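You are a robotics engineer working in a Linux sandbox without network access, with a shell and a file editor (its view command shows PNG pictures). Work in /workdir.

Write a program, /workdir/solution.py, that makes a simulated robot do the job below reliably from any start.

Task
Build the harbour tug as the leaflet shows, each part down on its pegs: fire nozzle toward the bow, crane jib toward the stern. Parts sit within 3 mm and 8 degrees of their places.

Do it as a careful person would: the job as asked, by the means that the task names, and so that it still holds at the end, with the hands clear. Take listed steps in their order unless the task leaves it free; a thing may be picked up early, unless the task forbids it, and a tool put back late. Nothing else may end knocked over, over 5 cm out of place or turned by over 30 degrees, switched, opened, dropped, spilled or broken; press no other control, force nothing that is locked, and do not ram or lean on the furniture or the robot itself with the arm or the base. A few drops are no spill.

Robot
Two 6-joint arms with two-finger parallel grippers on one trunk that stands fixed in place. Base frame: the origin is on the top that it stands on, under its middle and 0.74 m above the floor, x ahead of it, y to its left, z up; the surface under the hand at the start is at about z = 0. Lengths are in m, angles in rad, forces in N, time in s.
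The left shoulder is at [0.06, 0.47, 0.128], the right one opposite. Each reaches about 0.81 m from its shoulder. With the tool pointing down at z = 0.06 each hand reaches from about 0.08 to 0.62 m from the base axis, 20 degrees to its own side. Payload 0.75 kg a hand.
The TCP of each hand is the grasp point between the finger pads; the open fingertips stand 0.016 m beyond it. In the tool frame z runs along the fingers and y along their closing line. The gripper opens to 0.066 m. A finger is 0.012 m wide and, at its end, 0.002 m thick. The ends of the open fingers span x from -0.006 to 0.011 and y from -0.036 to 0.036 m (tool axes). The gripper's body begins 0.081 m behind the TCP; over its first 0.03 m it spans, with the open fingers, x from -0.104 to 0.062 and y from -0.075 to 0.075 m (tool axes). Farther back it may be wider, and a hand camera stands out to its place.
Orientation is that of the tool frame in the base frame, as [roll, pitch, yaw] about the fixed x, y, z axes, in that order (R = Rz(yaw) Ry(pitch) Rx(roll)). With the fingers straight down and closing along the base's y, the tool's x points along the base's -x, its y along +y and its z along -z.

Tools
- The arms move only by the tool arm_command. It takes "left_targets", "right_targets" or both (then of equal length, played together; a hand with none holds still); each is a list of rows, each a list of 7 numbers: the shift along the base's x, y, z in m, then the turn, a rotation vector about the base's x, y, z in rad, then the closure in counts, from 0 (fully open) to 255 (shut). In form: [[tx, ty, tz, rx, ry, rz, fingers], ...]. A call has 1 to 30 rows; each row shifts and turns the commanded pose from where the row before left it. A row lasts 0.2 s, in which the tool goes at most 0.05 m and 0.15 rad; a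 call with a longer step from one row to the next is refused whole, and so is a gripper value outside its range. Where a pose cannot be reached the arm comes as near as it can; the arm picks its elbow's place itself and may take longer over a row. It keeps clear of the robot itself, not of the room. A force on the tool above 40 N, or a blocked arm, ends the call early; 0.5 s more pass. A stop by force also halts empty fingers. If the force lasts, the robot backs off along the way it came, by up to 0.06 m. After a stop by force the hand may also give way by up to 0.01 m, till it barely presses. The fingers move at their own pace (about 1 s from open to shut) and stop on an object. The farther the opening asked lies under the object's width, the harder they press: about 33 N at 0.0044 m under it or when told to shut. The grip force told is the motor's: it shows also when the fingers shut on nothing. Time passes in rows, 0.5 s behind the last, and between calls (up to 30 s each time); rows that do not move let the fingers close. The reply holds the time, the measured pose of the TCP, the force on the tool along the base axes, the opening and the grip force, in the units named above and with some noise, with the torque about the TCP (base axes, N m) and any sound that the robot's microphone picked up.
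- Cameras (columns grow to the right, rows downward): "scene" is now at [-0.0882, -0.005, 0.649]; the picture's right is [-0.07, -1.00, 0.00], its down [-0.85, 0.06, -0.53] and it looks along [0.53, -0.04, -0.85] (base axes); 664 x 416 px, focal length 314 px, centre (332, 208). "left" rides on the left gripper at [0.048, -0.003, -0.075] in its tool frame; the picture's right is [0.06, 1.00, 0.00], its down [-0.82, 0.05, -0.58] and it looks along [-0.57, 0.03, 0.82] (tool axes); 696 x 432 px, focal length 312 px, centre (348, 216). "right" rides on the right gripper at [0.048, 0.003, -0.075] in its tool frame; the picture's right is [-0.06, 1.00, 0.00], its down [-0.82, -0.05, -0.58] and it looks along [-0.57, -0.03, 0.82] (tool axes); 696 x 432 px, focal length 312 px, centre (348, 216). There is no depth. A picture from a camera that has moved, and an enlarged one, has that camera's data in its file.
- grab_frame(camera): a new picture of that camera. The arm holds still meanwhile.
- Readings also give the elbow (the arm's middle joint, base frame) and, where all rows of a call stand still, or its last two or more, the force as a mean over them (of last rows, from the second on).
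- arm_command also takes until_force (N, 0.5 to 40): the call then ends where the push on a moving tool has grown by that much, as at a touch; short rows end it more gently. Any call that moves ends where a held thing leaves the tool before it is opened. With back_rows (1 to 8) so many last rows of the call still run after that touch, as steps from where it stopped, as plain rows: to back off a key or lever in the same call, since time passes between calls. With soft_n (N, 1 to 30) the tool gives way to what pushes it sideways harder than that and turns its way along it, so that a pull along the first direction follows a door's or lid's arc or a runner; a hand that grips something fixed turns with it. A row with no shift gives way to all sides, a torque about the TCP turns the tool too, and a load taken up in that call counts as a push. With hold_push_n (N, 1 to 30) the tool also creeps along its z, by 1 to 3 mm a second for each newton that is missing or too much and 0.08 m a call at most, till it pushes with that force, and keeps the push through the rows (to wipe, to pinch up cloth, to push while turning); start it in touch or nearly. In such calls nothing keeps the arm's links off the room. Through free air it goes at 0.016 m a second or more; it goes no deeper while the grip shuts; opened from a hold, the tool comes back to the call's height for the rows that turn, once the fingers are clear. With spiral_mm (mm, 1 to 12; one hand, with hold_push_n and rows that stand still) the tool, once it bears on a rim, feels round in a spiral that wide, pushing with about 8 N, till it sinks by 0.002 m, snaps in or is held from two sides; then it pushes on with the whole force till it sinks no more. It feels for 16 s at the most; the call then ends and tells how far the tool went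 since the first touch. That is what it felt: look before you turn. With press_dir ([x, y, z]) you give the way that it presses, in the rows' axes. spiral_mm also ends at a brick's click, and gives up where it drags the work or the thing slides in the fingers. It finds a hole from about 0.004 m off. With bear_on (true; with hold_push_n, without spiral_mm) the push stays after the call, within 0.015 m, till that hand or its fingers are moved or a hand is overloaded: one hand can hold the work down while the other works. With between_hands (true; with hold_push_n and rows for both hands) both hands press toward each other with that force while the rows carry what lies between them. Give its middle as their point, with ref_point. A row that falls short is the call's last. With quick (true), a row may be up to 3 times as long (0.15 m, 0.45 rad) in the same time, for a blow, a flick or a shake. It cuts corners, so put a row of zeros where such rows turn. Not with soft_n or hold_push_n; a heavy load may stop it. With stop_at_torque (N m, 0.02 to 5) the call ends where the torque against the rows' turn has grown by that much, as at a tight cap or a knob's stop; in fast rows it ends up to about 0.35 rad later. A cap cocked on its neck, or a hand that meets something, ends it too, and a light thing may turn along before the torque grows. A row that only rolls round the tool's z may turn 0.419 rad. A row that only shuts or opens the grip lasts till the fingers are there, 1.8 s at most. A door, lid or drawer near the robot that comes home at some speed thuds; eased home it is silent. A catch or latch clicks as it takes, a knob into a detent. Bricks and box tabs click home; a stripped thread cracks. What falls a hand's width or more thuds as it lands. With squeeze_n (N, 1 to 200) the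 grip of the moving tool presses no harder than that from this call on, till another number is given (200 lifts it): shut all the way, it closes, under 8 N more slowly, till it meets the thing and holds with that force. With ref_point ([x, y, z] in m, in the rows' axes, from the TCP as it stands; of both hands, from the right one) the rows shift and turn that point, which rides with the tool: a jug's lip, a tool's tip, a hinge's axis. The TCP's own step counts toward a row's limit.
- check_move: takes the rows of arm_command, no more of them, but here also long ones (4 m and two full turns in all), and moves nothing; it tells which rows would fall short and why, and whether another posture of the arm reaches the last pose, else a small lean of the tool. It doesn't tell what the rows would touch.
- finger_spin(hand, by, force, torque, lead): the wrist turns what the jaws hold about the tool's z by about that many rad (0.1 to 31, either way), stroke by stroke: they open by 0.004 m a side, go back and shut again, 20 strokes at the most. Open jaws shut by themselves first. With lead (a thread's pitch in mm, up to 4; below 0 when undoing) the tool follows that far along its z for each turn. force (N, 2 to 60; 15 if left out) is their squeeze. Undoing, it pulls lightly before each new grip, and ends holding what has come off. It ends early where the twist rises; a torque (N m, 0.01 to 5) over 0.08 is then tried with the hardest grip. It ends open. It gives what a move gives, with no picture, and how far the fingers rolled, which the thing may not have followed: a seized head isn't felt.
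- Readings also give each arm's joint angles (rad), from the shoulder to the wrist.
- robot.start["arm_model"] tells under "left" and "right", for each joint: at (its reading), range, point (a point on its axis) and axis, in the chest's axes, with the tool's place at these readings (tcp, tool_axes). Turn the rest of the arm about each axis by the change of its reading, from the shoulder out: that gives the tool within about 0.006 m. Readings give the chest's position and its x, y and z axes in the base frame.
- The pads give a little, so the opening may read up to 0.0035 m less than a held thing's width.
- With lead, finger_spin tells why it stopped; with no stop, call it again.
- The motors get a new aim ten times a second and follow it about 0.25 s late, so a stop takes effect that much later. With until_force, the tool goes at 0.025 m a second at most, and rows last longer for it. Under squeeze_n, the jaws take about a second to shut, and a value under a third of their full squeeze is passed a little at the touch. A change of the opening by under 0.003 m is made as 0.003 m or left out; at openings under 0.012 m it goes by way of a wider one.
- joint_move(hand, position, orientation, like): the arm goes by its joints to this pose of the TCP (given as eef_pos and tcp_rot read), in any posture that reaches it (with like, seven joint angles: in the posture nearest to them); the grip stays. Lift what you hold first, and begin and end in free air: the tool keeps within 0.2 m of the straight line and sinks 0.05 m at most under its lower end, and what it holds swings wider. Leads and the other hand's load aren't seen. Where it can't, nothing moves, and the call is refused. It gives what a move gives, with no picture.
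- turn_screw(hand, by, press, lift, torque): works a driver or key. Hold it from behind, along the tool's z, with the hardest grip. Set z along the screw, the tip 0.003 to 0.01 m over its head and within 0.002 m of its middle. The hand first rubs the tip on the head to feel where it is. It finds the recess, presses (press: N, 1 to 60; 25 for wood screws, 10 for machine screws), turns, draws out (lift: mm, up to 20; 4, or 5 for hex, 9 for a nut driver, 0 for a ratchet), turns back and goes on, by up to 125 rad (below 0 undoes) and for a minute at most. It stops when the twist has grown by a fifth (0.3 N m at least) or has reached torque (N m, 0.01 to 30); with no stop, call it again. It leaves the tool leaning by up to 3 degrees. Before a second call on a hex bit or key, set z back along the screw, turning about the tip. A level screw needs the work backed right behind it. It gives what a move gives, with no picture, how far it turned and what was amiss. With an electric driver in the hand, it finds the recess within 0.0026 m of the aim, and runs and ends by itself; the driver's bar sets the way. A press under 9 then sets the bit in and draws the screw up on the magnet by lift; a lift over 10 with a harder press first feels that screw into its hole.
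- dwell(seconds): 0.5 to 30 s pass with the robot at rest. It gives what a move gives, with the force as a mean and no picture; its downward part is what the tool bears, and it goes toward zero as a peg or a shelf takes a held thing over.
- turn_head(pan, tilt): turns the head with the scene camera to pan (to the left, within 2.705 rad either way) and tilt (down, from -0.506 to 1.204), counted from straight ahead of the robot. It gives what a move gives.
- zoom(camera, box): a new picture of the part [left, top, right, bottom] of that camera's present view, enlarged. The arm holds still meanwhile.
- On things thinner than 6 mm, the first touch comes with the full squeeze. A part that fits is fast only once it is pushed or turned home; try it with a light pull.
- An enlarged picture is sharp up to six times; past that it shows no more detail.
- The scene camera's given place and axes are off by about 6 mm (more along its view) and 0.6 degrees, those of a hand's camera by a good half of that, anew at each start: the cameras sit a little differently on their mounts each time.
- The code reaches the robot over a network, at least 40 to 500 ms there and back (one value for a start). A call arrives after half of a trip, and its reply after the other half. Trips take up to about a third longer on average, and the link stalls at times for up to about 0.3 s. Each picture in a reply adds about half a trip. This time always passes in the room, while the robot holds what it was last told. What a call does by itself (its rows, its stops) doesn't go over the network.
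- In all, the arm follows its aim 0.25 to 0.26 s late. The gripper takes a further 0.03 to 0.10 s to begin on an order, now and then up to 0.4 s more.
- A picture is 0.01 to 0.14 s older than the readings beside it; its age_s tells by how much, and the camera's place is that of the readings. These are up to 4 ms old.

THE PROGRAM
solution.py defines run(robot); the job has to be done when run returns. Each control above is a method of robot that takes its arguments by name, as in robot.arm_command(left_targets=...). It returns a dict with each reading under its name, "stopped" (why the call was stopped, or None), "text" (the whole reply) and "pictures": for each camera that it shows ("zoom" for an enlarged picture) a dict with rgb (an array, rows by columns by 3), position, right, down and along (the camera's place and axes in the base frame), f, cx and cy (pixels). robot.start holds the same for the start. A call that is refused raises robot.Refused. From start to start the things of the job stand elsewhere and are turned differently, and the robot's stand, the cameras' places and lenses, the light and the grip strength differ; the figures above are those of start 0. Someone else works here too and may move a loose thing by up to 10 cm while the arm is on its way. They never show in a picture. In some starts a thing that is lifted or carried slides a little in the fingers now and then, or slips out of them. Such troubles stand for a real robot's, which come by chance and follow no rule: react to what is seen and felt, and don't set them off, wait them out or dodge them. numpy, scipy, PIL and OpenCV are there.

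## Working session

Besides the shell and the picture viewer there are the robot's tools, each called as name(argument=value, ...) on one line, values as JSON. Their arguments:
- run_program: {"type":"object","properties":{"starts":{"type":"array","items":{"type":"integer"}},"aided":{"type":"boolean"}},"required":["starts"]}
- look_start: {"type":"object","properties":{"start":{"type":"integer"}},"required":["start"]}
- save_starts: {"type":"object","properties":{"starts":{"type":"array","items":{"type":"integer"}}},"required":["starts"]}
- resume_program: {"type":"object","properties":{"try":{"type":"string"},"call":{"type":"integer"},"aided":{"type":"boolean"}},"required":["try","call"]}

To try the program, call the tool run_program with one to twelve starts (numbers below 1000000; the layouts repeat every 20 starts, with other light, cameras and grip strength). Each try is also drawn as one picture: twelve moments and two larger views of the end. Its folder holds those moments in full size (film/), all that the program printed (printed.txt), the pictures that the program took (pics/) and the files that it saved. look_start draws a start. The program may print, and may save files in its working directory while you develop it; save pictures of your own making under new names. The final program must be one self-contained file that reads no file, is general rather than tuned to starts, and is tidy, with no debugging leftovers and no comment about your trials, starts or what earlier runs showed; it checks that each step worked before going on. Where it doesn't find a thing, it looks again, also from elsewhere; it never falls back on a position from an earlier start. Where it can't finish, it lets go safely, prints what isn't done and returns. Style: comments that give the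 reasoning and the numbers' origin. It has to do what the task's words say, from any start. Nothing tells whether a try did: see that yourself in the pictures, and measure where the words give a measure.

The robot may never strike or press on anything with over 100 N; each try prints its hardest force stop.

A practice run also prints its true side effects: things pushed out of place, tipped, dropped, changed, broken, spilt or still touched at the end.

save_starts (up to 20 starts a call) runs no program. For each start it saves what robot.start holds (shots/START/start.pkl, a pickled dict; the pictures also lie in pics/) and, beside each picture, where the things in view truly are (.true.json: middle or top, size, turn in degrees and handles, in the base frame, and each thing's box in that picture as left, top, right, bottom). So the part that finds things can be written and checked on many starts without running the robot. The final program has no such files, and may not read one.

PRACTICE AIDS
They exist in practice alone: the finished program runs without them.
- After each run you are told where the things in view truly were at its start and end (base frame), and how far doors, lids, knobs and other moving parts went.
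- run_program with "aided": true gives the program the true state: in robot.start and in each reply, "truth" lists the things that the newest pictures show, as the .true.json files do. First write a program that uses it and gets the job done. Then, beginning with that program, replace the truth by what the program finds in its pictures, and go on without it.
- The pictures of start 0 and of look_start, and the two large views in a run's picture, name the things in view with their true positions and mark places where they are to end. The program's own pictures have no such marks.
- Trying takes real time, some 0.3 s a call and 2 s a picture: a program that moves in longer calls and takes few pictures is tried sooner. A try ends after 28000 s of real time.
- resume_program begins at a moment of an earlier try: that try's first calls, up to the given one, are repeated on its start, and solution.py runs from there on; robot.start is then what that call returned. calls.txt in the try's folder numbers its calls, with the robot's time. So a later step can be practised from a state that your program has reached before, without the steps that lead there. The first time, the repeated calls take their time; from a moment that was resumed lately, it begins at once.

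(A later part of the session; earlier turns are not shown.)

run_program(starts=[76,77,78,79,82,84,87,88,90,91,93,94])

```text
start 76: the program ran to its end; ended at 1285 s after 1033 calls; force stops 0; side effects: none; picture: runs/023_start76/film.png
truly, at the start (base frame, m): tug hull middle [0.292, -0.239, 0.037], turned -89.0 degrees; deckhouse middle [0.447, 0.102, 0.017], turned 114.0 degrees; towing winch middle [0.229, -0.561, 0.015], turned -87.0 degrees; towing post middle [0.091, -0.086, 0.014], turned 22.0 degrees; deck hatch middle [0.369, -0.509, 0.006], turned -122.0 degrees; anchor windlass middle [0.177, 0.207, 0.012], turned 54.0 degrees; capstan middle [0.46, -0.612, 0.011], turned -135.0 degrees; bollard middle [0.405, 0.208, 0.01], turned 24.0 degrees; bollard middle [0.207, -0.619, 0.01], turned -135.0 degrees; life raft middle [0.297, -0.479, 0.011], turned -83.0 degrees; life raft middle [0.234, 0.151, 0.011], turned -80.0 degrees; lifeboat middle [0.452, -0.438, 0.012], turned 100.0 degrees; crane post middle [0.273, 0.189, 0.022], turned -138.0 degrees; crane jib middle [0.466, -0.101, 0.012], turned -58.0 degrees; smoke stack middle [0.17, -0.114, 0.02], turned -153.0 degrees; smoke stack middle [0.541, -0.281, 0.02], turned 175.0 degrees
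truly, at the end (base frame, m): tug hull middle [0.292, -0.239, 0.037], turned -89.0 degrees; deckhouse middle [0.293, -0.268, 0.083], turned -89.0 degrees; towing winch middle [0.291, -0.169, 0.081], turned -89.0 degrees; towing post middle [0.29, -0.125, 0.08], turned 91.0 degrees; deck hatch middle [0.29, -0.081, 0.072], turned 91.0 degrees; anchor windlass middle [0.294, -0.368, 0.078], turned -89.0 degrees; capstan middle [0.296, -0.407, 0.077], turned 7.0 degrees; bollard middle [0.246, -0.1, 0.076], turned 91.0 degrees; bollard middle [0.334, -0.098, 0.076], turned -89.0 degrees; life raft middle [0.341, -0.267, 0.077], turned 91.0 degrees; life raft middle [0.245, -0.27, 0.077], turned 91.0 degrees; lifeboat middle [0.243, -0.17, 0.078], turned 91.0 degrees; crane post middle [0.34, -0.178, 0.088], turned -89.0 degrees; crane jib middle [0.339, -0.159, 0.114], turned -89.0 degrees; smoke stack middle [0.308, -0.218, 0.112], turned 91.0 degrees; smoke stack middle [0.278, -0.219, 0.112], turned -89.0 degrees
Setback: the deckhouse is no longer there.
Setback: there is no room to grip the fire nozzle.
The tug is built.
calls 1033 real 2644

start 77: the program ran to its end; ended at 1818 s after 1150 calls; force stops 0; side effects: none; picture: runs/023_start77/film.png
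truly, at the start (base frame, m): tug hull middle [0.282, -0.052, 0.037], turned -89.0 degrees; deckhouse middle [0.383, 0.235, 0.017], turned -72.0 degrees; towing winch middle [0.261, -0.295, 0.015], turned 167.0 degrees; towing post middle [0.185, 0.345, 0.014], turned -117.0 degrees; deck hatch middle [0.474, -0.216, 0.006], turned 166.0 degrees; anchor windlass middle [0.481, 0.047, 0.012], turned 35.0 degrees; capstan middle [0.225, -0.368, 0.011], turned 56.0 degrees; bollard middle [0.086, 0.154, 0.01], turned -39.0 degrees; bollard middle [0.122, -0.267, 0.01], turned -32.0 degrees; life raft middle [0.501, -0.337, 0.011], turned 71.0 degrees; life raft middle [0.083, 0.345, 0.011], turned -31.0 degrees; lifeboat middle [0.333, -0.324, 0.012], turned -147.0 degrees; crane post middle [0.237, 0.248, 0.022], turned 64.0 degrees; crane jib middle [0.385, -0.006, 0.012], turned -102.0 degrees; smoke stack middle [0.118, -0.057, 0.02], turned -175.0 degrees; smoke stack middle [0.38, -0.259, 0.02], turned -70.0 degrees
truly, at the end (base frame, m): tug hull middle [0.283, -0.051, 0.037], turned -89.0 degrees; deckhouse middle [0.284, -0.08, 0.083], turned -89.0 degrees; towing winch middle [0.283, 0.02, 0.081], turned -89.0 degrees; towing post middle [0.282, 0.064, 0.08], turned -89.0 degrees; deck hatch middle [0.281, 0.108, 0.072], turned -89.0 degrees; anchor windlass middle [0.285, -0.18, 0.078], turned -90.0 degrees; capstan middle [0.285, -0.219, 0.077], turned -65.0 degrees; bollard middle [0.326, 0.09, 0.076], turned 90.0 degrees; bollard middle [0.238, 0.089, 0.076], turned 91.0 degrees; life raft middle [0.331, -0.08, 0.077], turned -89.0 degrees; life raft middle [0.236, -0.081, 0.077], turned 91.0 degrees; lifeboat middle [0.235, 0.019, 0.078], turned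 90.0 degrees; crane post middle [0.331, 0.01, 0.088], turned 90.0 degrees; crane jib middle [0.331, 0.028, 0.114], turned -90.0 degrees; smoke stack middle [0.269, -0.03, 0.112], turned 91.0 degrees; smoke stack middle [0.298, -0.03, 0.112], turned 91.0 degrees
Setback: the right arm was stopped: stopped in row 3 (right hand): the held thing left the tool; the commanded pose is now the measured one.
Setback: the right arm was stopped: stopped in row 24 (right hand): the held thing left the tool; the commanded pose is now the measured one.
Setback: the fingers haven't got the roof by its sides.
Setback: the fingers haven't got the roof by its sides.
Setback: the fingers haven't got the roof by its sides.
Setback: the fingers haven't got the roof by its sides.
Setback: the roof doesn't go onto its pegs.
Setback: the roof doesn't go onto its pegs.
Setback: the roof doesn't go onto its pegs.
Setback: the roof is no longer there.
Setback: the roof is no longer there.
Not built in: roof, mast, radar.
calls 1150 real 3381

start 78: the program ran to its end; ended at 1191 s after 875 calls; force stops 0; side effects: none; picture: runs/023_start78/film.png
truly, at the start (base frame, m): tug hull middle [0.344, -0.166, 0.037], turned -90.0 degrees; deckhouse middle [0.369, 0.167, 0.017], turned -9.0 degrees; towing winch middle [0.295, -0.484, 0.015], turned 168.0 degrees; towing post middle [0.433, 0.073, 0.014], turned -152.0 degrees; deck hatch middle [0.315, -0.544, 0.006], turned -97.0 degrees; anchor windlass middle [0.453, -0.166, 0.012], turned 99.0 degrees; capstan middle [0.373, -0.43, 0.011], turned -39.0 degrees; bollard middle [0.4, 0.316, 0.01], turned 101.0 degrees; bollard middle [0.46, -0.417, 0.01], turned -141.0 degrees; life raft middle [0.34, -0.445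, 0.011], turned -90.0 degrees; life raft middle [0.172, -0.014, 0.011], turned -20.0 degrees; lifeboat middle [0.382, -0.5, 0.012], turned 153.0 degrees; crane post middle [0.151, -0.179, 0.022], turned -103.0 degrees; crane jib middle [0.462, 0.323, 0.012], turned 174.0 degrees; smoke stack middle [0.443, 0.006, 0.02], turned 137.0 degrees; smoke stack middle [0.202, -0.355, 0.02], turned -30.0 degrees
truly, at the end (base frame, m): tug hull middle [0.345, -0.163, 0.037], turned -90.0 degrees; deckhouse middle [0.345, -0.193, 0.083], turned -90.0 degrees; towing winch middle [0.345, -0.093, 0.081], turned 90.0 degrees; towing post middle [0.345, -0.049, 0.08], turned 90.0 degrees; deck hatch middle [0.346, -0.005, 0.072], turned 90.0 degrees; anchor windlass middle [0.345, -0.293, 0.078], turned -90.0 degrees; capstan middle [0.345, -0.331, 0.077], turned -156.0 degrees; bollard middle [0.301, -0.023, 0.076], turned 90.0 degrees; bollard middle [0.389, -0.023, 0.076], turned -90.0 degrees; life raft middle [0.297, -0.193, 0.077], turned 90.0 degrees; life raft middle [0.393, -0.193, 0.077], turned -90.0 degrees; lifeboat middle [0.298, -0.093, 0.078], turned 90.0 degrees; crane post middle [0.393, -0.103, 0.088], turned 90.0 degrees; crane jib middle [0.393, -0.085, 0.114], turned -90.0 degrees; smoke stack middle [0.33, -0.143, 0.112], turned 91.0 degrees; smoke stack middle [0.36, -0.143, 0.112], turned -90.0 degrees
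The tug is built.
calls 875 real 2387

start 79: the program ran to its end; ended at 936 s after 545 calls; force stops 0; side effects: none; picture: runs/023_start79/film.png
truly, at the start (base frame, m): tug hull middle [0.301, -0.24, 0.037], turned -90.0 degrees; deckhouse middle [0.189, 0.054, 0.017], turned 34.0 degrees; towing winch middle [0.385, -0.618, 0.015], turned 95.0 degrees; towing post middle [0.202, 0.175, 0.014], turned 55.0 degrees; deck hatch middle [0.164, -0.672, 0.006], turned 77.0 degrees; anchor windlass middle [0.375, 0.173, 0.012], turned 130.0 degrees; capstan middle [0.392, -0.18, 0.011], turned -94.0 degrees; bollard middle [0.337, 0.113, 0.01], turned 161.0 degrees; bollard middle [0.412, -0.505, 0.01], turned 60.0 degrees; life raft middle [0.238, -0.499, 0.011], turned -3.0 degrees; life raft middle [0.424, -0.136, 0.011], turned -39.0 degrees; lifeboat middle [0.349, -0.719, 0.012], turned 138.0 degrees; crane post middle [0.363, 0.236, 0.022], turned -20.0 degrees; crane jib middle [0.154, -0.164, 0.012], turned 39.0 degrees; smoke stack middle [0.321, -0.022, 0.02], turned -98.0 degrees; smoke stack middle [0.225, -0.606, 0.02], turned -38.0 degrees
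truly, at the end (base frame, m): tug hull middle [0.302, -0.24, 0.037], turned -90.0 degrees; deckhouse middle [0.197, 0.065, 0.017], turned 35.0 degrees; towing winch middle [0.301, -0.17, 0.081], turned -90.0 degrees; towing post middle [0.301, -0.126, 0.08], turned 90.0 degrees; deck hatch middle [0.301, -0.082, 0.072], turned 90.0 degrees; anchor windlass middle [0.302, -0.37, 0.078], turned -90.0 degrees; capstan middle [0.302, -0.408, 0.077], turned -164.0 degrees; bollard middle [0.257, -0.1, 0.076], turned 90.0 degrees; bollard middle [0.345, -0.099, 0.076], turned -90.0 degrees; life raft middle [0.35, -0.269, 0.077], turned -90.0 degrees; life raft middle [0.254, -0.27, 0.077], turned -90.0 degrees; lifeboat middle [0.253, -0.17, 0.078], turned 91.0 degrees; crane post middle [0.349, -0.179, 0.088], turned 90.0 degrees; crane jib middle [0.154, -0.164, 0.012], turned 39.0 degrees; smoke stack middle [0.321, -0.022, 0.02], turned -98.0 degrees; smoke stack middle [0.225, -0.606, 0.02], turned -38.0 degrees
Setback: the right hand doesn't get down to the anchor windlass.
Setback: no hand can take the deckhouse.
Setback: no hand can take the deckhouse.
Not built in: deckhouse, crane jib, wheelhouse, fire nozzle, smoke stack, smoke stack, roof, mast, radar.
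calls 545 real 1997

start 82: the program ran to its end; ended at 1363 s after 933 calls; force stops 0; side effects: none; picture: runs/023_start82/film.png
truly, at the start (base frame, m): tug hull middle [0.251, -0.04, 0.037], turned -90.0 degrees; deckhouse middle [0.337, 0.322, 0.017], turned -178.0 degrees; towing winch middle [0.412, -0.271, 0.015], turned 12.0 degrees; towing post middle [0.179, 0.326, 0.014], turned -152.0 degrees; deck hatch middle [0.144, -0.201, 0.006], turned 89.0 degrees; anchor windlass middle [0.27, 0.406, 0.012], turned 106.0 degrees; capstan middle [0.104, -0.275, 0.011], turned 113.0 degrees; bollard middle [0.379, 0.044, 0.01], turned -99.0 degrees; bollard middle [0.425, -0.33, 0.01], turned 171.0 degrees; life raft middle [0.436, -0.493, 0.011], turned 55.0 degrees; life raft middle [0.048, 0.203, 0.011], turned 125.0 degrees; lifeboat middle [0.435, -0.129, 0.012], turned -170.0 degrees; crane post middle [0.351, 0.084, 0.022], turned 77.0 degrees; crane jib middle [0.353, 0.406, 0.012], turned 161.0 degrees; smoke stack middle [0.111, 0.114, 0.02], turned -135.0 degrees; smoke stack middle [0.377, -0.459, 0.02], turned 59.0 degrees
truly, at the end (base frame, m): tug hull middle [0.251, -0.041, 0.037], turned -90.0 degrees; deckhouse middle [0.252, -0.071, 0.083], turned -90.0 degrees; towing winch middle [0.252, 0.029, 0.081], turned 90.0 degrees; towing post middle [0.252, 0.073, 0.08], turned -90.0 degrees; deck hatch middle [0.252, 0.117, 0.072], turned -90.0 degrees; anchor windlass middle [0.251, -0.172, 0.078], turned -90.0 degrees; capstan middle [0.252, -0.209, 0.077], turned -51.0 degrees; bollard middle [0.295, 0.099, 0.076], turned 90.0 degrees; bollard middle [0.207, 0.099, 0.076], turned 90.0 degrees; life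 raft middle [0.299, -0.072, 0.077], turned -90.0 degrees; life raft middle [0.203, -0.072, 0.077], turned -90.0 degrees; lifeboat middle [0.203, 0.029, 0.078], turned -90.0 degrees; crane post middle [0.299, 0.019, 0.088], turned -90.0 degrees; crane jib middle [0.299, 0.037, 0.114], turned -90.0 degrees; smoke stack middle [0.237, -0.021, 0.112], turned -90.0 degrees; smoke stack middle [0.267, -0.021, 0.112], turned -90.0 degrees
The tug is built.
calls 933 real 2552

start 84: the program ran to its end; ended at 1498 s after 1449 calls; force stops 0; side effects: none; picture: runs/023_start84/film.png
truly, at the start (base frame, m): tug hull middle [0.307, -0.165, 0.037], turned 91.0 degrees; deckhouse middle [0.399, 0.163, 0.017], turned -69.0 degrees; towing winch middle [0.383, -0.456, 0.015], turned -70.0 degrees; towing post middle [0.473, -0.041, 0.014], turned 99.0 degrees; deck hatch middle [0.548, -0.16, 0.006], turned -158.0 degrees; anchor windlass middle [0.29, 0.306, 0.012], turned -46.0 degrees; capstan middle [0.17, -0.279, 0.011], turned 159.0 degrees; bollard middle [0.431, 0.051, 0.01], turned -153.0 degrees; bollard middle [0.493, -0.158, 0.01], turned -117.0 degrees; life raft middle [0.3, -0.496, 0.011], turned -169.0 degrees; life raft middle [0.4, 0.268, 0.011], turned -140.0 degrees; lifeboat middle [0.18, -0.541, 0.012], turned 75.0 degrees; crane post middle [0.181, -0.071, 0.022], turned -85.0 degrees; crane jib middle [0.278, 0.237, 0.012], turned 175.0 degrees; smoke stack middle [0.492, -0.092, 0.02], turned 168.0 degrees; smoke stack middle [0.109, -0.164, 0.02], turned -175.0 degrees
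truly, at the end (base frame, m): tug hull middle [0.309, -0.169, 0.037], turned 90.0 degrees; deckhouse middle [0.309, -0.139, 0.083], turned 90.0 degrees; towing winch middle [0.309, -0.239, 0.081], turned -90.0 degrees; towing post middle [0.309, -0.283, 0.08], turned 90.0 degrees; deck hatch middle [0.309, -0.327, 0.072], turned 90.0 degrees; anchor windlass middle [0.309, -0.039, 0.078], turned -90.0 degrees; capstan middle [0.309, -0.001, 0.077], turned -125.0 degrees; bollard middle [0.353, -0.309, 0.076], turned -90.0 degrees; bollard middle [0.265, -0.309, 0.076], turned -90.0 degrees; life raft middle [0.261, -0.139, 0.077], turned -90.0 degrees; life raft middle [0.357, -0.139, 0.077], turned -90.0 degrees; lifeboat middle [0.357, -0.239, 0.078], turned -90.0 degrees; crane post middle [0.261, -0.229, 0.088], turned -90.0 degrees; crane jib middle [0.261, -0.247, 0.114], turned 90.0 degrees; smoke stack middle [0.324, -0.189, 0.112], turned 90.0 degrees; smoke stack middle [0.294, -0.189, 0.112], turned -90.0 degrees
Setback: the right arm was stopped: out of reach.
Setback: the right camera doesn't find the tug.
The tug is built.
calls 1449 real 3108

start 87: the program ran to its end; ended at 1190 s after 847 calls; force stops 0; side effects: none; picture: runs/023_start87/film.png
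truly, at the start (base frame, m): tug hull middle [0.249, 0.004, 0.037], turned -88.0 degrees; deckhouse middle [0.311, 0.338, 0.017], turned 108.0 degrees; towing winch middle [0.322, -0.462, 0.015], turned -134.0 degrees; towing post middle [0.383, 0.373, 0.014], turned 3.0 degrees; deck hatch middle [0.36, -0.048, 0.006], turned -97.0 degrees; anchor windlass middle [0.405, 0.008, 0.012], turned 2.0 degrees; capstan middle [0.229, -0.229, 0.011], turned -119.0 degrees; bollard middle [0.389, 0.237, 0.01], turned -37.0 degrees; bollard middle [0.283, -0.342, 0.01], turned -99.0 degrees; life raft middle [0.076, -0.27, 0.011], turned -122.0 degrees; life raft middle [0.215, 0.32, 0.011], turned -115.0 degrees; lifeboat middle [0.421, -0.356, 0.012], turned 124.0 degrees; crane post middle [0.372, 0.185, 0.022], turned 160.0 degrees; crane jib middle [0.441, 0.138, 0.012], turned 68.0 degrees; smoke stack middle [0.394, 0.302, 0.02], turned 55.0 degrees; smoke stack middle [-0.003, -0.085, 0.02], turned -5.0 degrees
truly, at the end (base frame, m): tug hull middle [0.249, 0.004, 0.037], turned -88.0 degrees; deckhouse middle [0.25, -0.026, 0.083], turned -88.0 degrees; towing winch middle [0.246, 0.074, 0.081], turned 92.0 degrees; towing post middle [0.245, 0.118, 0.08], turned -88.0 degrees; deck hatch middle [0.244, 0.162, 0.072], turned 92.0 degrees; anchor windlass middle [0.254, -0.126, 0.078], turned 92.0 degrees; capstan middle [0.255, -0.164, 0.077], turned 117.0 degrees; bollard middle [0.288, 0.145, 0.076], turned -88.0 degrees; bollard middle [0.2, 0.142, 0.076], turned -88.0 degrees; life raft middle [0.298, -0.024, 0.077], turned 92.0 degrees; life raft middle [0.202, -0.028, 0.077], turned 92.0 degrees; lifeboat middle [0.199, 0.072, 0.078], turned -88.0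 degrees; crane post middle [0.295, 0.066, 0.088], turned -88.0 degrees; crane jib middle [0.295, 0.084, 0.114], turned -88.0 degrees; smoke stack middle [0.264, 0.024, 0.112], turned 92.0 degrees; smoke stack middle [0.234, 0.023, 0.112], turned 92.0 degrees
The tug is built.
calls 847 real 2139

start 88: the program ran to its end; ended at 1144 s after 850 calls; force stops 0; side effects: none; picture: runs/023_start88/film.png
truly, at the start (base frame, m): tug hull middle [0.256, 0.07, 0.037], turned -89.0 degrees; deckhouse middle [0.425, 0.297, 0.017], turned -84.0 degrees; towing winch middle [0.126, -0.278, 0.015], turned 129.0 degrees; towing post middle [0.188, 0.342, 0.014], turned -58.0 degrees; deck hatch middle [0.185, -0.406, 0.006], turned -73.0 degrees; anchor windlass middle [0.315, 0.41, 0.012], turned 3.0 degrees; capstan middle [0.259, -0.197, 0.011], turned -120.0 degrees; bollard middle [0.11, 0.16, 0.01], turned -9.0 degrees; bollard middle [0.407, -0.448, 0.01], turned 133.0 degrees; life raft middle [0.136, -0.055, 0.011], turned -138.0 degrees; life raft middle [0.38, 0.14, 0.011], turned -175.0 degrees; lifeboat middle [0.046, -0.309, 0.012], turned 62.0 degrees; crane post middle [0.12, 0.345, 0.022], turned 174.0 degrees; crane jib middle [0.381, 0.437, 0.012], turned -105.0 degrees; smoke stack middle [0.271, 0.297, 0.02], turned -161.0 degrees; smoke stack middle [0.331, -0.294, 0.02], turned -14.0 degrees
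truly, at the end (base frame, m): tug hull middle [0.257, 0.072, 0.037], turned -89.0 degrees; deckhouse middle [0.257, 0.041, 0.083], turned -89.0 degrees; towing winch middle [0.256, 0.141, 0.081], turned -89.0 degrees; towing post middle [0.256, 0.185, 0.08], turned -89.0 degrees; deck hatch middle [0.256, 0.229, 0.072], turned -89.0 degrees; anchor windlass middle [0.259, -0.059, 0.078], turned 91.0 degrees; capstan middle [0.258, -0.097, 0.077], turned 135.0 degrees; bollard middle [0.3, 0.212, 0.076], turned 91.0 degrees; bollard middle [0.211, 0.211, 0.076], turned -89.0 degrees; life raft middle [0.21, 0.041, 0.077], turned 91.0 degrees; life raft middle [0.305, 0.042, 0.077], turned -90.0 degrees; lifeboat middle [0.208, 0.141, 0.078], turned -89.0 degrees; crane post middle [0.305, 0.132, 0.088], turned -89.0 degrees; crane jib middle [0.305, 0.15, 0.114], turned -90.0 degrees; smoke stack middle [0.272, 0.091, 0.112], turned -89.0 degrees; smoke stack middle [0.242, 0.091, 0.112], turned 91.0 degrees
The tug is built.
calls 850 real 2164

start 90: the program ran to its end; ended at 1550 s after 867 calls; force stops 0; side effects: none; picture: runs/023_start90/film.png
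truly, at the start (base frame, m): tug hull middle [0.302, -0.082, 0.037], turned -95.0 degrees; deckhouse middle [0.427, 0.251, 0.017], turned -96.0 degrees; towing winch middle [0.308, -0.497, 0.015], turned 79.0 degrees; towing post middle [0.505, 0.119, 0.014], turned 171.0 degrees; deck hatch middle [0.199, -0.333, 0.006], turned 91.0 degrees; anchor windlass middle [0.158, 0.136, 0.012], turned -149.0 degrees; capstan middle [0.366, -0.424, 0.011], turned -179.0 degrees; bollard middle [0.22, 0.312, 0.01], turned -146.0 degrees; bollard middle [0.222, -0.466, 0.01], turned -117.0 degrees; life raft middle [0.444, -0.141, 0.011], turned -165.0 degrees; life raft middle [0.493, 0.047, 0.011], turned -6.0 degrees; lifeboat middle [0.519, -0.06, 0.012], turned -163.0 degrees; crane post middle [0.408, 0.439, 0.022], turned -25.0 degrees; crane jib middle [0.446, 0.382, 0.012], turned -39.0 degrees; smoke stack middle [0.364, 0.268, 0.02], turned 52.0 degrees; smoke stack middle [0.42, -0.29, 0.02], turned -172.0 degrees
truly, at the end (base frame, m): tug hull middle [0.303, -0.081, 0.037], turned -95.0 degrees; deckhouse middle [0.3, -0.111, 0.083], turned -95.0 degrees; towing winch middle [0.309, -0.011, 0.081], turned -95.0 degrees; towing post middle [0.313, 0.033, 0.08], turned 85.0 degrees; deck hatch middle [0.317, 0.077, 0.072], turned -95.0 degrees; anchor windlass middle [0.292, -0.21, 0.078], turned 85.0 degrees; capstan middle [0.288, -0.248, 0.077], turned 11.0 degrees; bollard middle [0.359, 0.055, 0.076], turned -95.0 degrees; bollard middle [0.271, 0.062, 0.076], turned 85.0 degrees; life raft middle [0.348, -0.115, 0.077], turned -95.0 degrees; life raft middle [0.253, -0.107, 0.077], turned -95.0 degrees; lifeboat middle [0.262, -0.007, 0.078],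 turned -95.0 degrees; crane post middle [0.356, -0.025, 0.088], turned -95.0 degrees; crane jib middle [0.358, -0.007, 0.114], turned -95.0 degrees; smoke stack middle [0.29, -0.06, 0.112], turned -96.0 degrees; smoke stack middle [0.32, -0.062, 0.112], turned 85.0 degrees
Setback: the right camera doesn't find the tug.
Setback: the lifeboat can't be set in as it is held.
The tug is built.
calls 867 real 2514

start 91: the program ran to its end; ended at 667 s after 383 calls; force stops 3, the hardest at 49 N; side effects: vat film old tipped; vat film old was pushed out of place; picture: runs/023_start91/film.png
truly, at the start (base frame, m): tug hull middle [0.297, -0.123, 0.037], turned -90.0 degrees; deckhouse middle [0.445, -0.051, 0.017], turned 80.0 degrees; towing winch middle [0.28, -0.505, 0.015], turned 84.0 degrees; towing post middle [0.227, 0.182, 0.014], turned 85.0 degrees; anchor windlass middle [0.303, 0.281, 0.012], turned 141.0 degrees; capstan middle [0.28, -0.392, 0.011], turned -63.0 degrees; bollard middle [0.497, 0.351, 0.01], turned 78.0 degrees; bollard middle [0.412, -0.509, 0.01], turned 17.0 degrees; life raft middle [0.467, -0.508, 0.011], turned -64.0 degrees; life raft middle [0.394, 0.042, 0.011], turned -179.0 degrees; lifeboat middle [0.465, -0.348, 0.012], turned -88.0 degrees; crane post middle [0.325, 0.16, 0.022], turned 158.0 degrees; crane jib middle [0.313, 0.22, 0.012], turned 163.0 degrees; smoke stack middle [0.2, -0.11, 0.02], turned 174.0 degrees; smoke stack middle [0.315, -0.618, 0.02], turned -127.0 degrees; fire nozzle middle [0.41, -0.393, 0.013], turned 100.0 degrees
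truly, at the end (base frame, m): tug hull middle [0.297, -0.123, 0.037], turned -90.0 degrees; deckhouse middle [0.445, -0.051, 0.017], turned 80.0 degrees; towing winch middle [0.28, -0.505, 0.015], turned 84.0 degrees; towing post middle [0.222, 0.173, 0.014], turned 94.0 degrees; deck hatch middle [0.132, -0.598, 0.006], turned 145.0 degrees; anchor windlass middle [0.303, 0.281, 0.012], turned 141.0 degrees; capstan middle [0.28, -0.392, 0.011], turned -63.0 degrees; bollard middle [0.341, 0.017, 0.076], turned 90.0 degrees; bollard middle [0.253, 0.017, 0.076], turned -90.0 degrees; life raft middle [0.467, -0.508, 0.011], turned -64.0 degrees; lifeboat middle [0.465, -0.348, 0.012], turned -88.0 degrees; crane post middle [0.325, 0.16, 0.022], turned 158.0 degrees; crane jib middle [0.313, 0.219, 0.012], turned 161.0 degrees; smoke stack middle [0.2, -0.11, 0.02], turned 174.0 degrees; smoke stack middle [0.315, -0.618, 0.02], turned -127.0 degrees; fire nozzle middle [0.41, -0.393, 0.013], turned 100.0 degrees
Setback: the left arm was stopped: stopped in row 3 (left hand): the force on the tool passed its limit at 49 N (the readings are from after the stop); the commanded pose is now the measured one.
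Setback: the left arm was stopped: stopped in row 2 (left hand): the force on the tool passed its limit at 44 N (the readings are from after the stop); the commanded pose is now the measured one.
Setback: there is no free place for the deck hatch.
Setback: the left arm was stopped: stopped in row 1 (left hand): the held thing left the tool; the commanded pose is now the measured one.
Setback: there is no room to grip the deck hatch.
Setback: the left arm was stopped: stopped in row 5 (left hand): the force on the tool passed its limit at 48 N (the readings are from after the stop); the commanded pose is now the measured one.
Setback: the deck hatch is no longer there.
Setback: the deck hatch is no longer there.
Setback: the deck hatch is no longer there.
Setback: there is no room to grip the deck hatch.
Not built in: deck hatch, towing post, towing winch, capstan, anchor windlass, crane post, lifeboat, life raft, life raft, deckhouse, crane jib, wheelhouse, fire nozzle, smoke stack, smoke stack, roof, mast, radar.
calls 383 real 1904

start 93: the program ran to its end; ended at 1282 s after 817 calls; force stops 0; side effects: none; picture: runs/023_start93/film.png
truly, at the start (base frame, m): tug hull middle [0.311, -0.152, 0.037], turned -91.0 degrees; deckhouse middle [0.458, -0.101, 0.017], turned 60.0 degrees; towing winch middle [0.182, -0.6, 0.015], turned 20.0 degrees; towing post middle [0.183, 0.157, 0.014], turned -86.0 degrees; deck hatch middle [0.387, -0.511, 0.006], turned 173.0 degrees; anchor windlass middle [0.473, 0.044, 0.012], turned -8.0 degrees; capstan middle [0.217, -0.18, 0.011], turned -178.0 degrees; bollard middle [0.438, 0.17, 0.01], turned -60.0 degrees; bollard middle [0.299, -0.431, 0.01], turned 53.0 degrees; life raft middle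 [0.494, -0.476, 0.011], turned 167.0 degrees; life raft middle [0.344, 0.148, 0.011], turned -43.0 degrees; lifeboat middle [0.095, -0.341, 0.012], turned 34.0 degrees; crane post middle [0.313, 0.198, 0.022], turned -72.0 degrees; crane jib middle [0.367, 0.087, 0.012], turned 28.0 degrees; smoke stack middle [0.095, 0.071, 0.02], turned 28.0 degrees; smoke stack middle [0.305, -0.473, 0.02], turned 87.0 degrees
truly, at the end (base frame, m): tug hull middle [0.311, -0.152, 0.037], turned -91.0 degrees; deckhouse middle [0.311, -0.182, 0.083], turned -91.0 degrees; towing winch middle [0.313, -0.082, 0.081], turned -91.0 degrees; towing post middle [0.314, -0.038, 0.08], turned -91.0 degrees; deck hatch middle [0.315, 0.006, 0.072], turned 89.0 degrees; anchor windlass middle [0.308, -0.281, 0.078], turned 89.0 degrees; capstan middle [0.308, -0.319, 0.077], turned -56.0 degrees; bollard middle [0.271, -0.011, 0.076], turned -91.0 degrees; bollard middle [0.358, -0.013, 0.076], turned -91.0 degrees; life raft middle [0.359, -0.183, 0.077], turned -91.0 degrees; life raft middle [0.263, -0.18, 0.077], turned -91.0 degrees; lifeboat middle [0.265, -0.08, 0.078], turned -91.0 degrees; crane post middle [0.361, -0.092, 0.088], turned -91.0 degrees; crane jib middle [0.361, -0.074, 0.114], turned -91.0 degrees; smoke stack middle [0.297, -0.132, 0.112], turned 90.0 degrees; smoke stack middle [0.327, -0.132, 0.112], turned -91.0 degrees
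Setback: the right camera doesn't find the tug.
The tug is built.
calls 817 real 2569

start 94: the program ran to its end; ended at 1343 s after 923 calls; force stops 0; side effects: none; picture: runs/023_start94/film.png
truly, at the start (base frame, m): tug hull middle [0.297, -0.036, 0.037], turned -88.0 degrees; deckhouse middle [0.454, 0.265, 0.017], turned -90.0 degrees; towing winch middle [0.442, -0.192, 0.015], turned 117.0 degrees; towing post middle [0.245, 0.349, 0.014], turned -125.0 degrees; deck hatch middle [0.458, -0.12, 0.006], turned -165.0 degrees; anchor windlass middle [0.459, -0.041, 0.012], turned -127.0 degrees; capstan middle [0.186, -0.12, 0.011], turned 49.0 degrees; bollard middle [0.42, 0.143, 0.01], turned -76.0 degrees; bollard middle [0.25, -0.339, 0.01], turned -152.0 degrees; life raft middle [0.453, -0.327, 0.011], turned 58.0 degrees; life raft middle [0.179, 0.24, 0.011], turned -158.0 degrees; lifeboat middle [0.304, -0.511, 0.012], turned 112.0 degrees; crane post middle [0.474, 0.161, 0.022], turned 18.0 degrees; crane jib middle [0.426, 0.399, 0.012], turned 148.0 degrees; smoke stack middle [0.166, 0.141, 0.02], turned -134.0 degrees; smoke stack middle [0.088, -0.087, 0.02], turned 11.0 degrees
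truly, at the end (base frame, m): tug hull middle [0.297, -0.037, 0.037], turned -88.0 degrees; deckhouse middle [0.298, -0.066, 0.083], turned -88.0 degrees; towing winch middle [0.295, 0.033, 0.081], turned 92.0 degrees; towing post middle [0.294, 0.078, 0.08], turned -88.0 degrees; deck hatch middle [0.293, 0.121, 0.072], turned -89.0 degrees; anchor windlass middle [0.301, -0.166, 0.078], turned 92.0 degrees; capstan middle [0.302, -0.204, 0.077], turned 161.0 degrees; bollard middle [0.337, 0.105, 0.076], turned 92.0 degrees; bollard middle [0.249, 0.103, 0.076], turned 92.0 degrees; life raft middle [0.346, -0.065, 0.077], turned -88.0 degrees; life raft middle [0.25, -0.067, 0.077], turned -89.0 degrees; lifeboat middle [0.247, 0.032, 0.078], turned -88.0 degrees; crane post middle [0.344, 0.025, 0.088], turned -88.0 degrees; crane jib middle [0.343, 0.044, 0.114], turned -88.0 degrees; smoke stack middle [0.282, -0.017, 0.112], turned -88.0 degrees; smoke stack middle [0.312, -0.016, 0.112], turned -89.0 degrees
Setback: the fingers haven't got the bollard by its sides.
Setback: the bollard is no longer there.
Setback: the right arm was stopped: stopped in row 6 (right hand): the held thing left the tool; the commanded pose is now the measured one.
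The tug is built.
calls 923 real 2383
```

View /workdir/runs/023_start91/film.png

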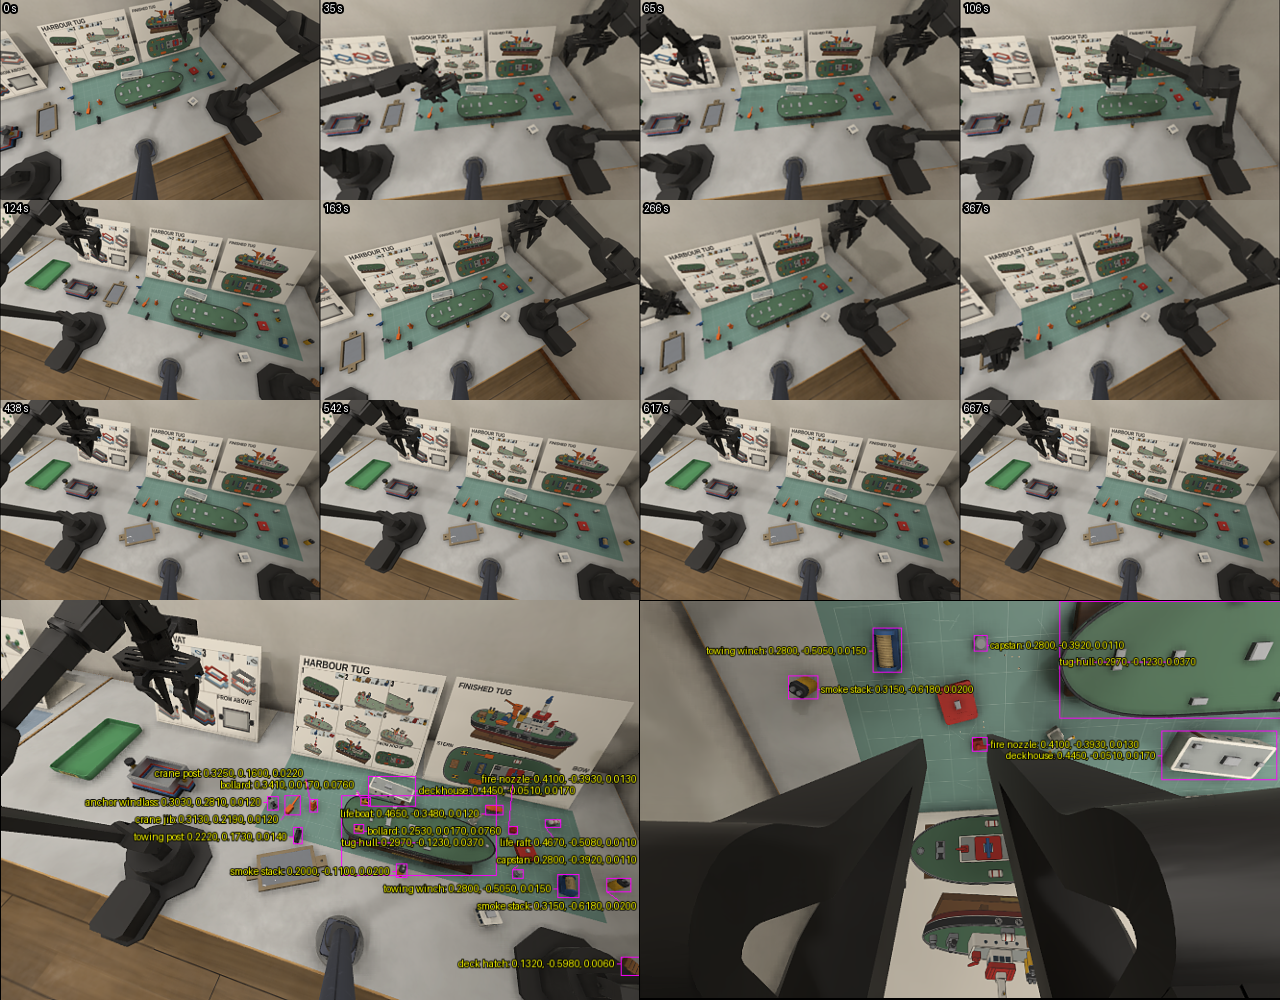

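```bash
cd /workdir; grep -v "route\|    other" runs/023_start91/notes.txt | cut -c1-260 | head -150
```

```text
  10 scan hull [0.36 0.41 0.68 0.68] [ 300. -110.   66.    0.    0.  -88.]
  11    tug scene q 0.74 reach 47.15 maha 0.77 [ 4.33  0.36  3.39  0.3   0.02 -1.62]
  18    tug left q 0.75 reach 77.37 maha 4.22 [ 3.75 -6.83 -2.44 -2.74  0.2  -0.81]
  22    tug left q 0.77 reach 11.36 maha 1.72 [ 0.92  0.82 -0.07 -0.37  0.11 -0.05]
  27    tug left q 0.78 reach 3.66 maha 1.35 [ 0.43 -0.11  0.43  0.16 -0.16  0.02]
  31    tug left q 0.78 reach 3.20 maha 3.22 [ 0.12 -0.03  0.41 -0.13  0.19 -0.07]
  36    tug left q 0.79 reach 2.42 maha 3.07 [-0.24 -0.35  0.01 -0.28  0.04  0.  ]
  36 calibrated left 5 35 [-0.81 -0.01  0.31  3.   -1.61 -1.14] [-1.02  0.23 -0.07] [-0.02  0.13 -0.02] [-3.6   1.08 -8.22 -0.01  0.12  0.25]
  48    tug right q 0.77 reach 67.94 maha 8.24 [ -6.15 -15.84   1.93  -2.15   3.11  -0.32]
  52    tug right q 0.75 reach 8.29 maha 4.79 [-0.76 -0.04  1.81  0.12  0.55 -0.11]
  57    tug right q 0.79 reach 2.62 maha 8.94 [ 0.35 -0.04  0.25 -0.42 -0.14  0.07]
  62    tug right q 0.77 reach 3.27 maha 8.17 [ 0.69 -1.04 -1.31 -0.1  -0.03 -0.06]
  67    tug right q 0.76 reach 2.54 maha 4.88 [ 0.35 -0.35 -0.22  0.02 -0.18 -0.08]
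  67 calibrated right 5 65 [ 1.33  0.45 -0.57 -3.66  1.45  1.27] [-0.8   0.2   1.33] [-0.05  0.03  0.02] [ 2.69  0.2   7.01  0.12 -0.39  0.14]
  73 scan hull [0.38 0.68 0.69 0.7 ] [ 290. -130.   66.    0.    0.  -88.]
  74    tug scene q 0.74 reach 29.00 maha 1.22 [-4.54  4.02  0.09  0.02 -0.01 -2.37]
  78 cards [(np.float32(0.88), array([528.,  90.])), (np.float32(0.8), array([ 540., -360.])), (np.float32(0.57), array([544., 650.])), (np.float32(0.84), array([ 536., -360.])), (np.float32(0.84), array([528.,  90.]))] wall -736.00 1.00
  93 survey scene [('wheelhouse', array([ 147., -313.]), 0, np.float64(0.72)), ('smoke stack', array([ 311., -619.]), 0, np.float64(0.77)), ('towing winch', array([ 276., -507.]), 0, np.float64(0.72)), ('capstan', array([ 276., -394.]), 0, np.float64(0.7)), ('
  93 survey scene [('deck hatch', array([234., 423.]), 171, np.float64(0.71))]
 106 survey scene [('towing post', array([224., 181.]), 0, np.float64(0.71)), ('anchor windlass', array([300., 280.]), 0, np.float64(0.74)), ('crane jib', array([293., 225.]), 0, np.float64(0.68)), ('crane post', array([322., 159.]), 0, np.float64(0.75)), ('sm
 106 survey scene []
 106 next view left [260. 470. 210.   0. 180.   0.] 336.00 ['life raft']
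 114 survey left [('bollard', array([502., 352.]), 0, np.float64(0.78)), ('anchor windlass', array([307., 282.]), 0, np.float64(0.75)), ('crane jib', array([301., 226.]), 0, np.float64(0.69))]
 114 survey left []
 114 next view left [241.26 554.52 210.    83.41 159.51   0.  ] 100.20 ['life raft']
 120 survey left [('deckhouse', array([450., -51.]), 0, np.float64(0.73)), ('life raft', array([399.,  43.]), 0, np.float64(0.75)), ('crane post', array([331., 160.]), 0, np.float64(0.75)), ('bollard', array([502., 352.]), 0, np.float64(0.77)), ('radar', array
 120 survey left []
 120 missing []
 123 PICK bollard left cost 0.38 direct True width 13 lean 15.00 at [501.89 352.25  -0.3    0.     0.05  77.42] q [-0.1   0.7   1.39 -0.35  1.11 -1.31]
 125    part bollard q 0.82 [-4.79  1.18 -0.84  0.22  0.1   0.19] z -1.13
 127    pick miss [ 0.18 -0.6   0.73]
 128    grip gap 12.30 of 13 [ 0.95 -0.29 -0.21  0.05  0.09 -0.12]
 130    load q 0.80 [ 0.41  0.04  0.24 -0.1  -0.18  0.03]
 137    load q 0.80 [-0.01 -0.01 -0.   -0.04  0.03 -0.03]
 137    tug left q 0.76 reach 4.27 maha 4.14 [ 0.01 -0.33 -0.45 -0.2   0.08 -0.03]
 137    aim moved [-0.07  0.09  0.29 -0.08 -0.07  0.06] q [-0.93  0.7   1.15 -0.22  1.11 -2.43]
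 138    stage 20 [-0.65 -1.13  1.29 -0.    0.08  0.32]
 139    stage 12 [ 0.28 -0.1  -0.91  0.01  0.09  0.22]
 140    pushed 2 [ 0.2   0.04  0.45 -0.14  0.39  0.15]
 141    load q 0.81 [-0.01 -0.    0.02  0.06  0.02 -0.01]
 141    seen [ 0.2   0.04  0.43 -0.19  0.4   0.18]
 147    tug left q 0.79 reach 2.90 maha 3.24 [ 0.04 -0.15 -0.08 -0.17 -0.06 -0.  ]
 147 CHECK bollard q 0.82 [-0.25 -0.15  0.35  0.12 -0.   -0.03]
 154 PICK bollard right cost 0.24 direct True width 13 lean 0.00 at [ 406.68 -510.46    0.03   -0.02   -0.02   16.48] q [-0.14  0.39  1.87  0.06  0.86 -0.42]
 156    part bollard q 0.78 [ 2.83 -0.24 -1.16  0.21  0.   -0.11] z -1.13
 158    pick miss [ 0.17 -0.06  1.39]
 159    grip gap 12.30 of 13 [-0.12 -0.3  -1.   -0.01  0.07  0.28]
 161    load q 0.74 [-0.   -0.03  0.27 -0.23  0.29  0.14]
 168    load q 0.76 [-0.1  -0.01  0.07  0.04  0.06  0.05]
 168    tug right q 0.75 reach 3.28 maha 9.63 [ 1.15 -1.22 -0.06  0.22 -0.1   0.  ]
 168    aim moved [-1.23 -1.31  0.24 -0.16 -0.13 -0.18] q [1.17 0.81 0.93 0.06 1.38 2.75]
 169    stage 20 [ 0.71  0.62 -2.26  0.11 -0.02  0.15]
 170    stage 12 [ 0.44 -0.45  1.65  0.13 -0.1  -0.28]
 171    pushed 2 [-0.18 -0.75 -0.21 -0.02  0.18  0.06]
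 172    load q 0.77 [-0.03 -0.    0.01 -0.04 -0.18 -0.08]
 172    seen [-0.12 -0.75 -0.23  0.02 -0.    0.15]
 178    tug right q 0.77 reach 2.95 maha 4.71 [-0.29  0.05 -0.49  0.1  -0.03 -0.02]
 178 CHECK bollard q 0.79 [-0.1  -0.38  0.28  0.03 -0.06 -0.08]
 187 PICK deck hatch left cost 26.42 direct False width 26.00 lean 120.00 at [233.8  423.45  11.91   1.82 173.67  -9.05] q [-0.91  0.46  2.22  0.54  1.34 -2.94]
 189    part deck hatch q 0.59 [ 6.94  5.17 -0.05 -3.02 -4.79 -2.42] z 13.23
 191    pick miss [ 4.26 -0.61  7.3 ]
 192    STOP clock: 348.1
left_eef_pos: [0.2356, 0.4155, 0.0259]
left_tcp_rot: [-3.122, 0.915, -1.464]
left_force: [-1.9, -0.2, 3.3]
left_mean force: [2.44, -5.44, 39.42]
left_moment: [-0.2, -0.11, -0.09]
left_opening: 0.0367
left_finger_force: 1.5
left_joint angles: [0.843, 0.241, 0.0, 2.36, -0.506, 1.372, 2.834]
left_elbow: [0.146, 0.3729, 0.405]
right_eef_pos: [0.2786, -0.4122, 0.328]
right_tcp_rot: [3.08, 0.007, -3.12]
right_force: [0.7, 0.5, 1.4]
right_mean force: [-0.04, -0.55, 1.4]
right_moment: [-0.07, 0.06, 0.02]
right_opening: 0.0199
right_finger_force: 0.1
right_joint angles: [0.206, -0.396, 0.0, 1.627, 0.061, 1.892, 0.204]
right_elbow: [0.001, -0.4819, 0.428]
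left joints allow a turn about the tool's z of: [5.76, -0.175]
chest position: [0.0, -0.0001, 0.128]
chest axes: [[1.0, 0.0, 0.0001], [0.0, 1.0, 0.0001], [-0.0001, -0.0001, 1.0]]
head pan, tilt: [-0.45, 0.948]
stops so far: 1, the hardest at 49 N
stopped in row 3 (left hand): the force on the tool passed its limit at 49 N (the readings are from after the stop); the commanded pose is now the measured one
 192 MISHAP the left arm was stopped: stopped in row 3 (left hand): the force on the tool passed its limit at 49 N (the readings are from after the stop); the commanded pose is now the measured one
 199 PICK deck hatch left cost 24.63 direct False width 26.00 lean 114.00 at [240.55 418.21  13.23 170.94   1.21   1.72] q [-0.87  0.54  2.13  0.5   1.41 -2.84]
 201    part deck hatch q 0.55 [ 1.95 17.94 -0.72 -5.85 -0.03  0.38] z 16.80
 203    pick miss [3.19 0.65 5.79]
 204    pick miss [2.7  0.79 5.56]
 205    STOP clock: 362.7
left_eef_pos: [0.2371, 0.3987, 0.0264]
left_tcp_rot: [-3.137, 0.916, -1.478]
left_force: [-0.7, 0.1, 3.1]
left_moment: [-0.19, -0.13, -0.02]
left_opening: 0.0357
left_finger_force: 0.0
left_joint angles: [0.876, 0.271, 0.0, 2.306, -0.476, 1.403, 2.829]
left_elbow: [0.1482, 0.3641, 0.401]
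right_eef_pos: [0.2786, -0.4122, 0.3279]
right_tcp_rot: [3.08, 0.007, -3.12]
right_force: [-0.7, -0.5, 0.3]
right_moment: [-0.02, 0.0, -0.03]
right_opening: 0.0199
right_finger_force: 0.1
right_joint angles: [0.206, -0.396, 0.0, 1.628, 0.063, 1.892, 0.204]
right_elbow: [0.001, -0.4819, 0.428]
left joints allow a turn about the tool's z of: [5.76, -0.175]
chest position: [0.0, -0.0001, 0.128]
chest axes: [[1.0, 0.0, 0.0], [0.0, 1.0, 0.0001], [0.0, -0.0001, 1.0]]
head pan, tilt: [-0.45, 0.948]
stops so far: 2, the hardest at 49 N
stopped in row 2 (left hand): the force on the tool passed its limit at 44 N (the readings are from after the stop); the commanded pose is now the measured one
 205 MISHAP the left arm was stopped: stopped in row 2 (left hand): the force on the tool passed its limit at 44 N (the readings are from after the stop); the commanded pose is now the measured one
 213 PICK deck hatch left cost 23.33 direct False width 26.00 lean 108.00 at [242.71 400.63  16.8  165.1    0.54   1.72] q [-0.9   0.55  2.07  0.48  1.45 -2.83]
 215    part deck hatch q 0.58 [ 8.49  4.5   0.99 -2.26 -0.67 17.85] z 17.17
 217    pick miss [2.09 0.15 2.55]
 218    pick miss [1.77 0.39 2.34]
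 219    pick miss [1.66 0.39 2.23]
 220    pick miss [1.56 0.38 2.13]
 221    grip gap 10.10 of 26.00 [-2.95 -2.6  -0.69  1.02 -0.52 -0.35]
 223    load q 0.47 [ 0.5  -0.04  0.2   0.38 -4.66 -1.97]
 225    load q 0.50 [-6.28  0.35 14.8   0.39 -7.01 -1.52]
 227    load q 0.53 [  7.4  -19.6   -4.38   2.91 -17.59   3.35]
 242 SET DOWN deck hatch [ 90.   150.    16.45  71.73  62.15  67.99]
 243    load q 0.43 [ 0.74  0.54 -1.26  1.98  3.26 -1.24]
 245    load q 0.69 [ 5.02  0.73  2.54  1.18 17.33 -0.77]
 259 SET DOWN deck hatch [ 90.   150.    15.83  58.89  49.78  76.94]
 260    load q 0.42 [ 1.74 -0.02  0.01  0.29 -2.11 -0.5 ]
 262    load q 0.67 [ -4.63  -0.04 -15.45   0.99  -5.93  -1.48]
 262 MISHAP there is no free place for the deck hatch
 263    STOP clock: 415.1
left_eef_pos: [0.0834, 0.1507, 0.0437]
left_tcp_rot: [-3.068, -0.627, -0.059]
left_force: [0.2, 0.6, 2.9]
left_mean force: [-0.41, 0.29, 2.4]
left_moment: [0.08, -0.09, 0.06]
left_opening: 0.0
left_finger_force: 23.5
left_joint angles: [1.852, 0.209, 0.0, 2.11, -0.651, 1.155, -0.956]
left_elbow: [0.0272, 0.3541, 0.409]
right_eef_pos: [0.2787, -0.4122, 0.3279]
right_tcp_rot: [3.08, 0.007, -3.12]
right_force: [0.8, 0.6, 0.7]
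right_mean force: [-0.42, 0.06, -0.27]
right_moment: [0.02, 0.01, 0.01]
right_opening: 0.0199
right_finger_force: 0.0
right_joint angles: [0.206, -0.396, 0.0, 1.628, 0.063, 1.89, 0.204]
```

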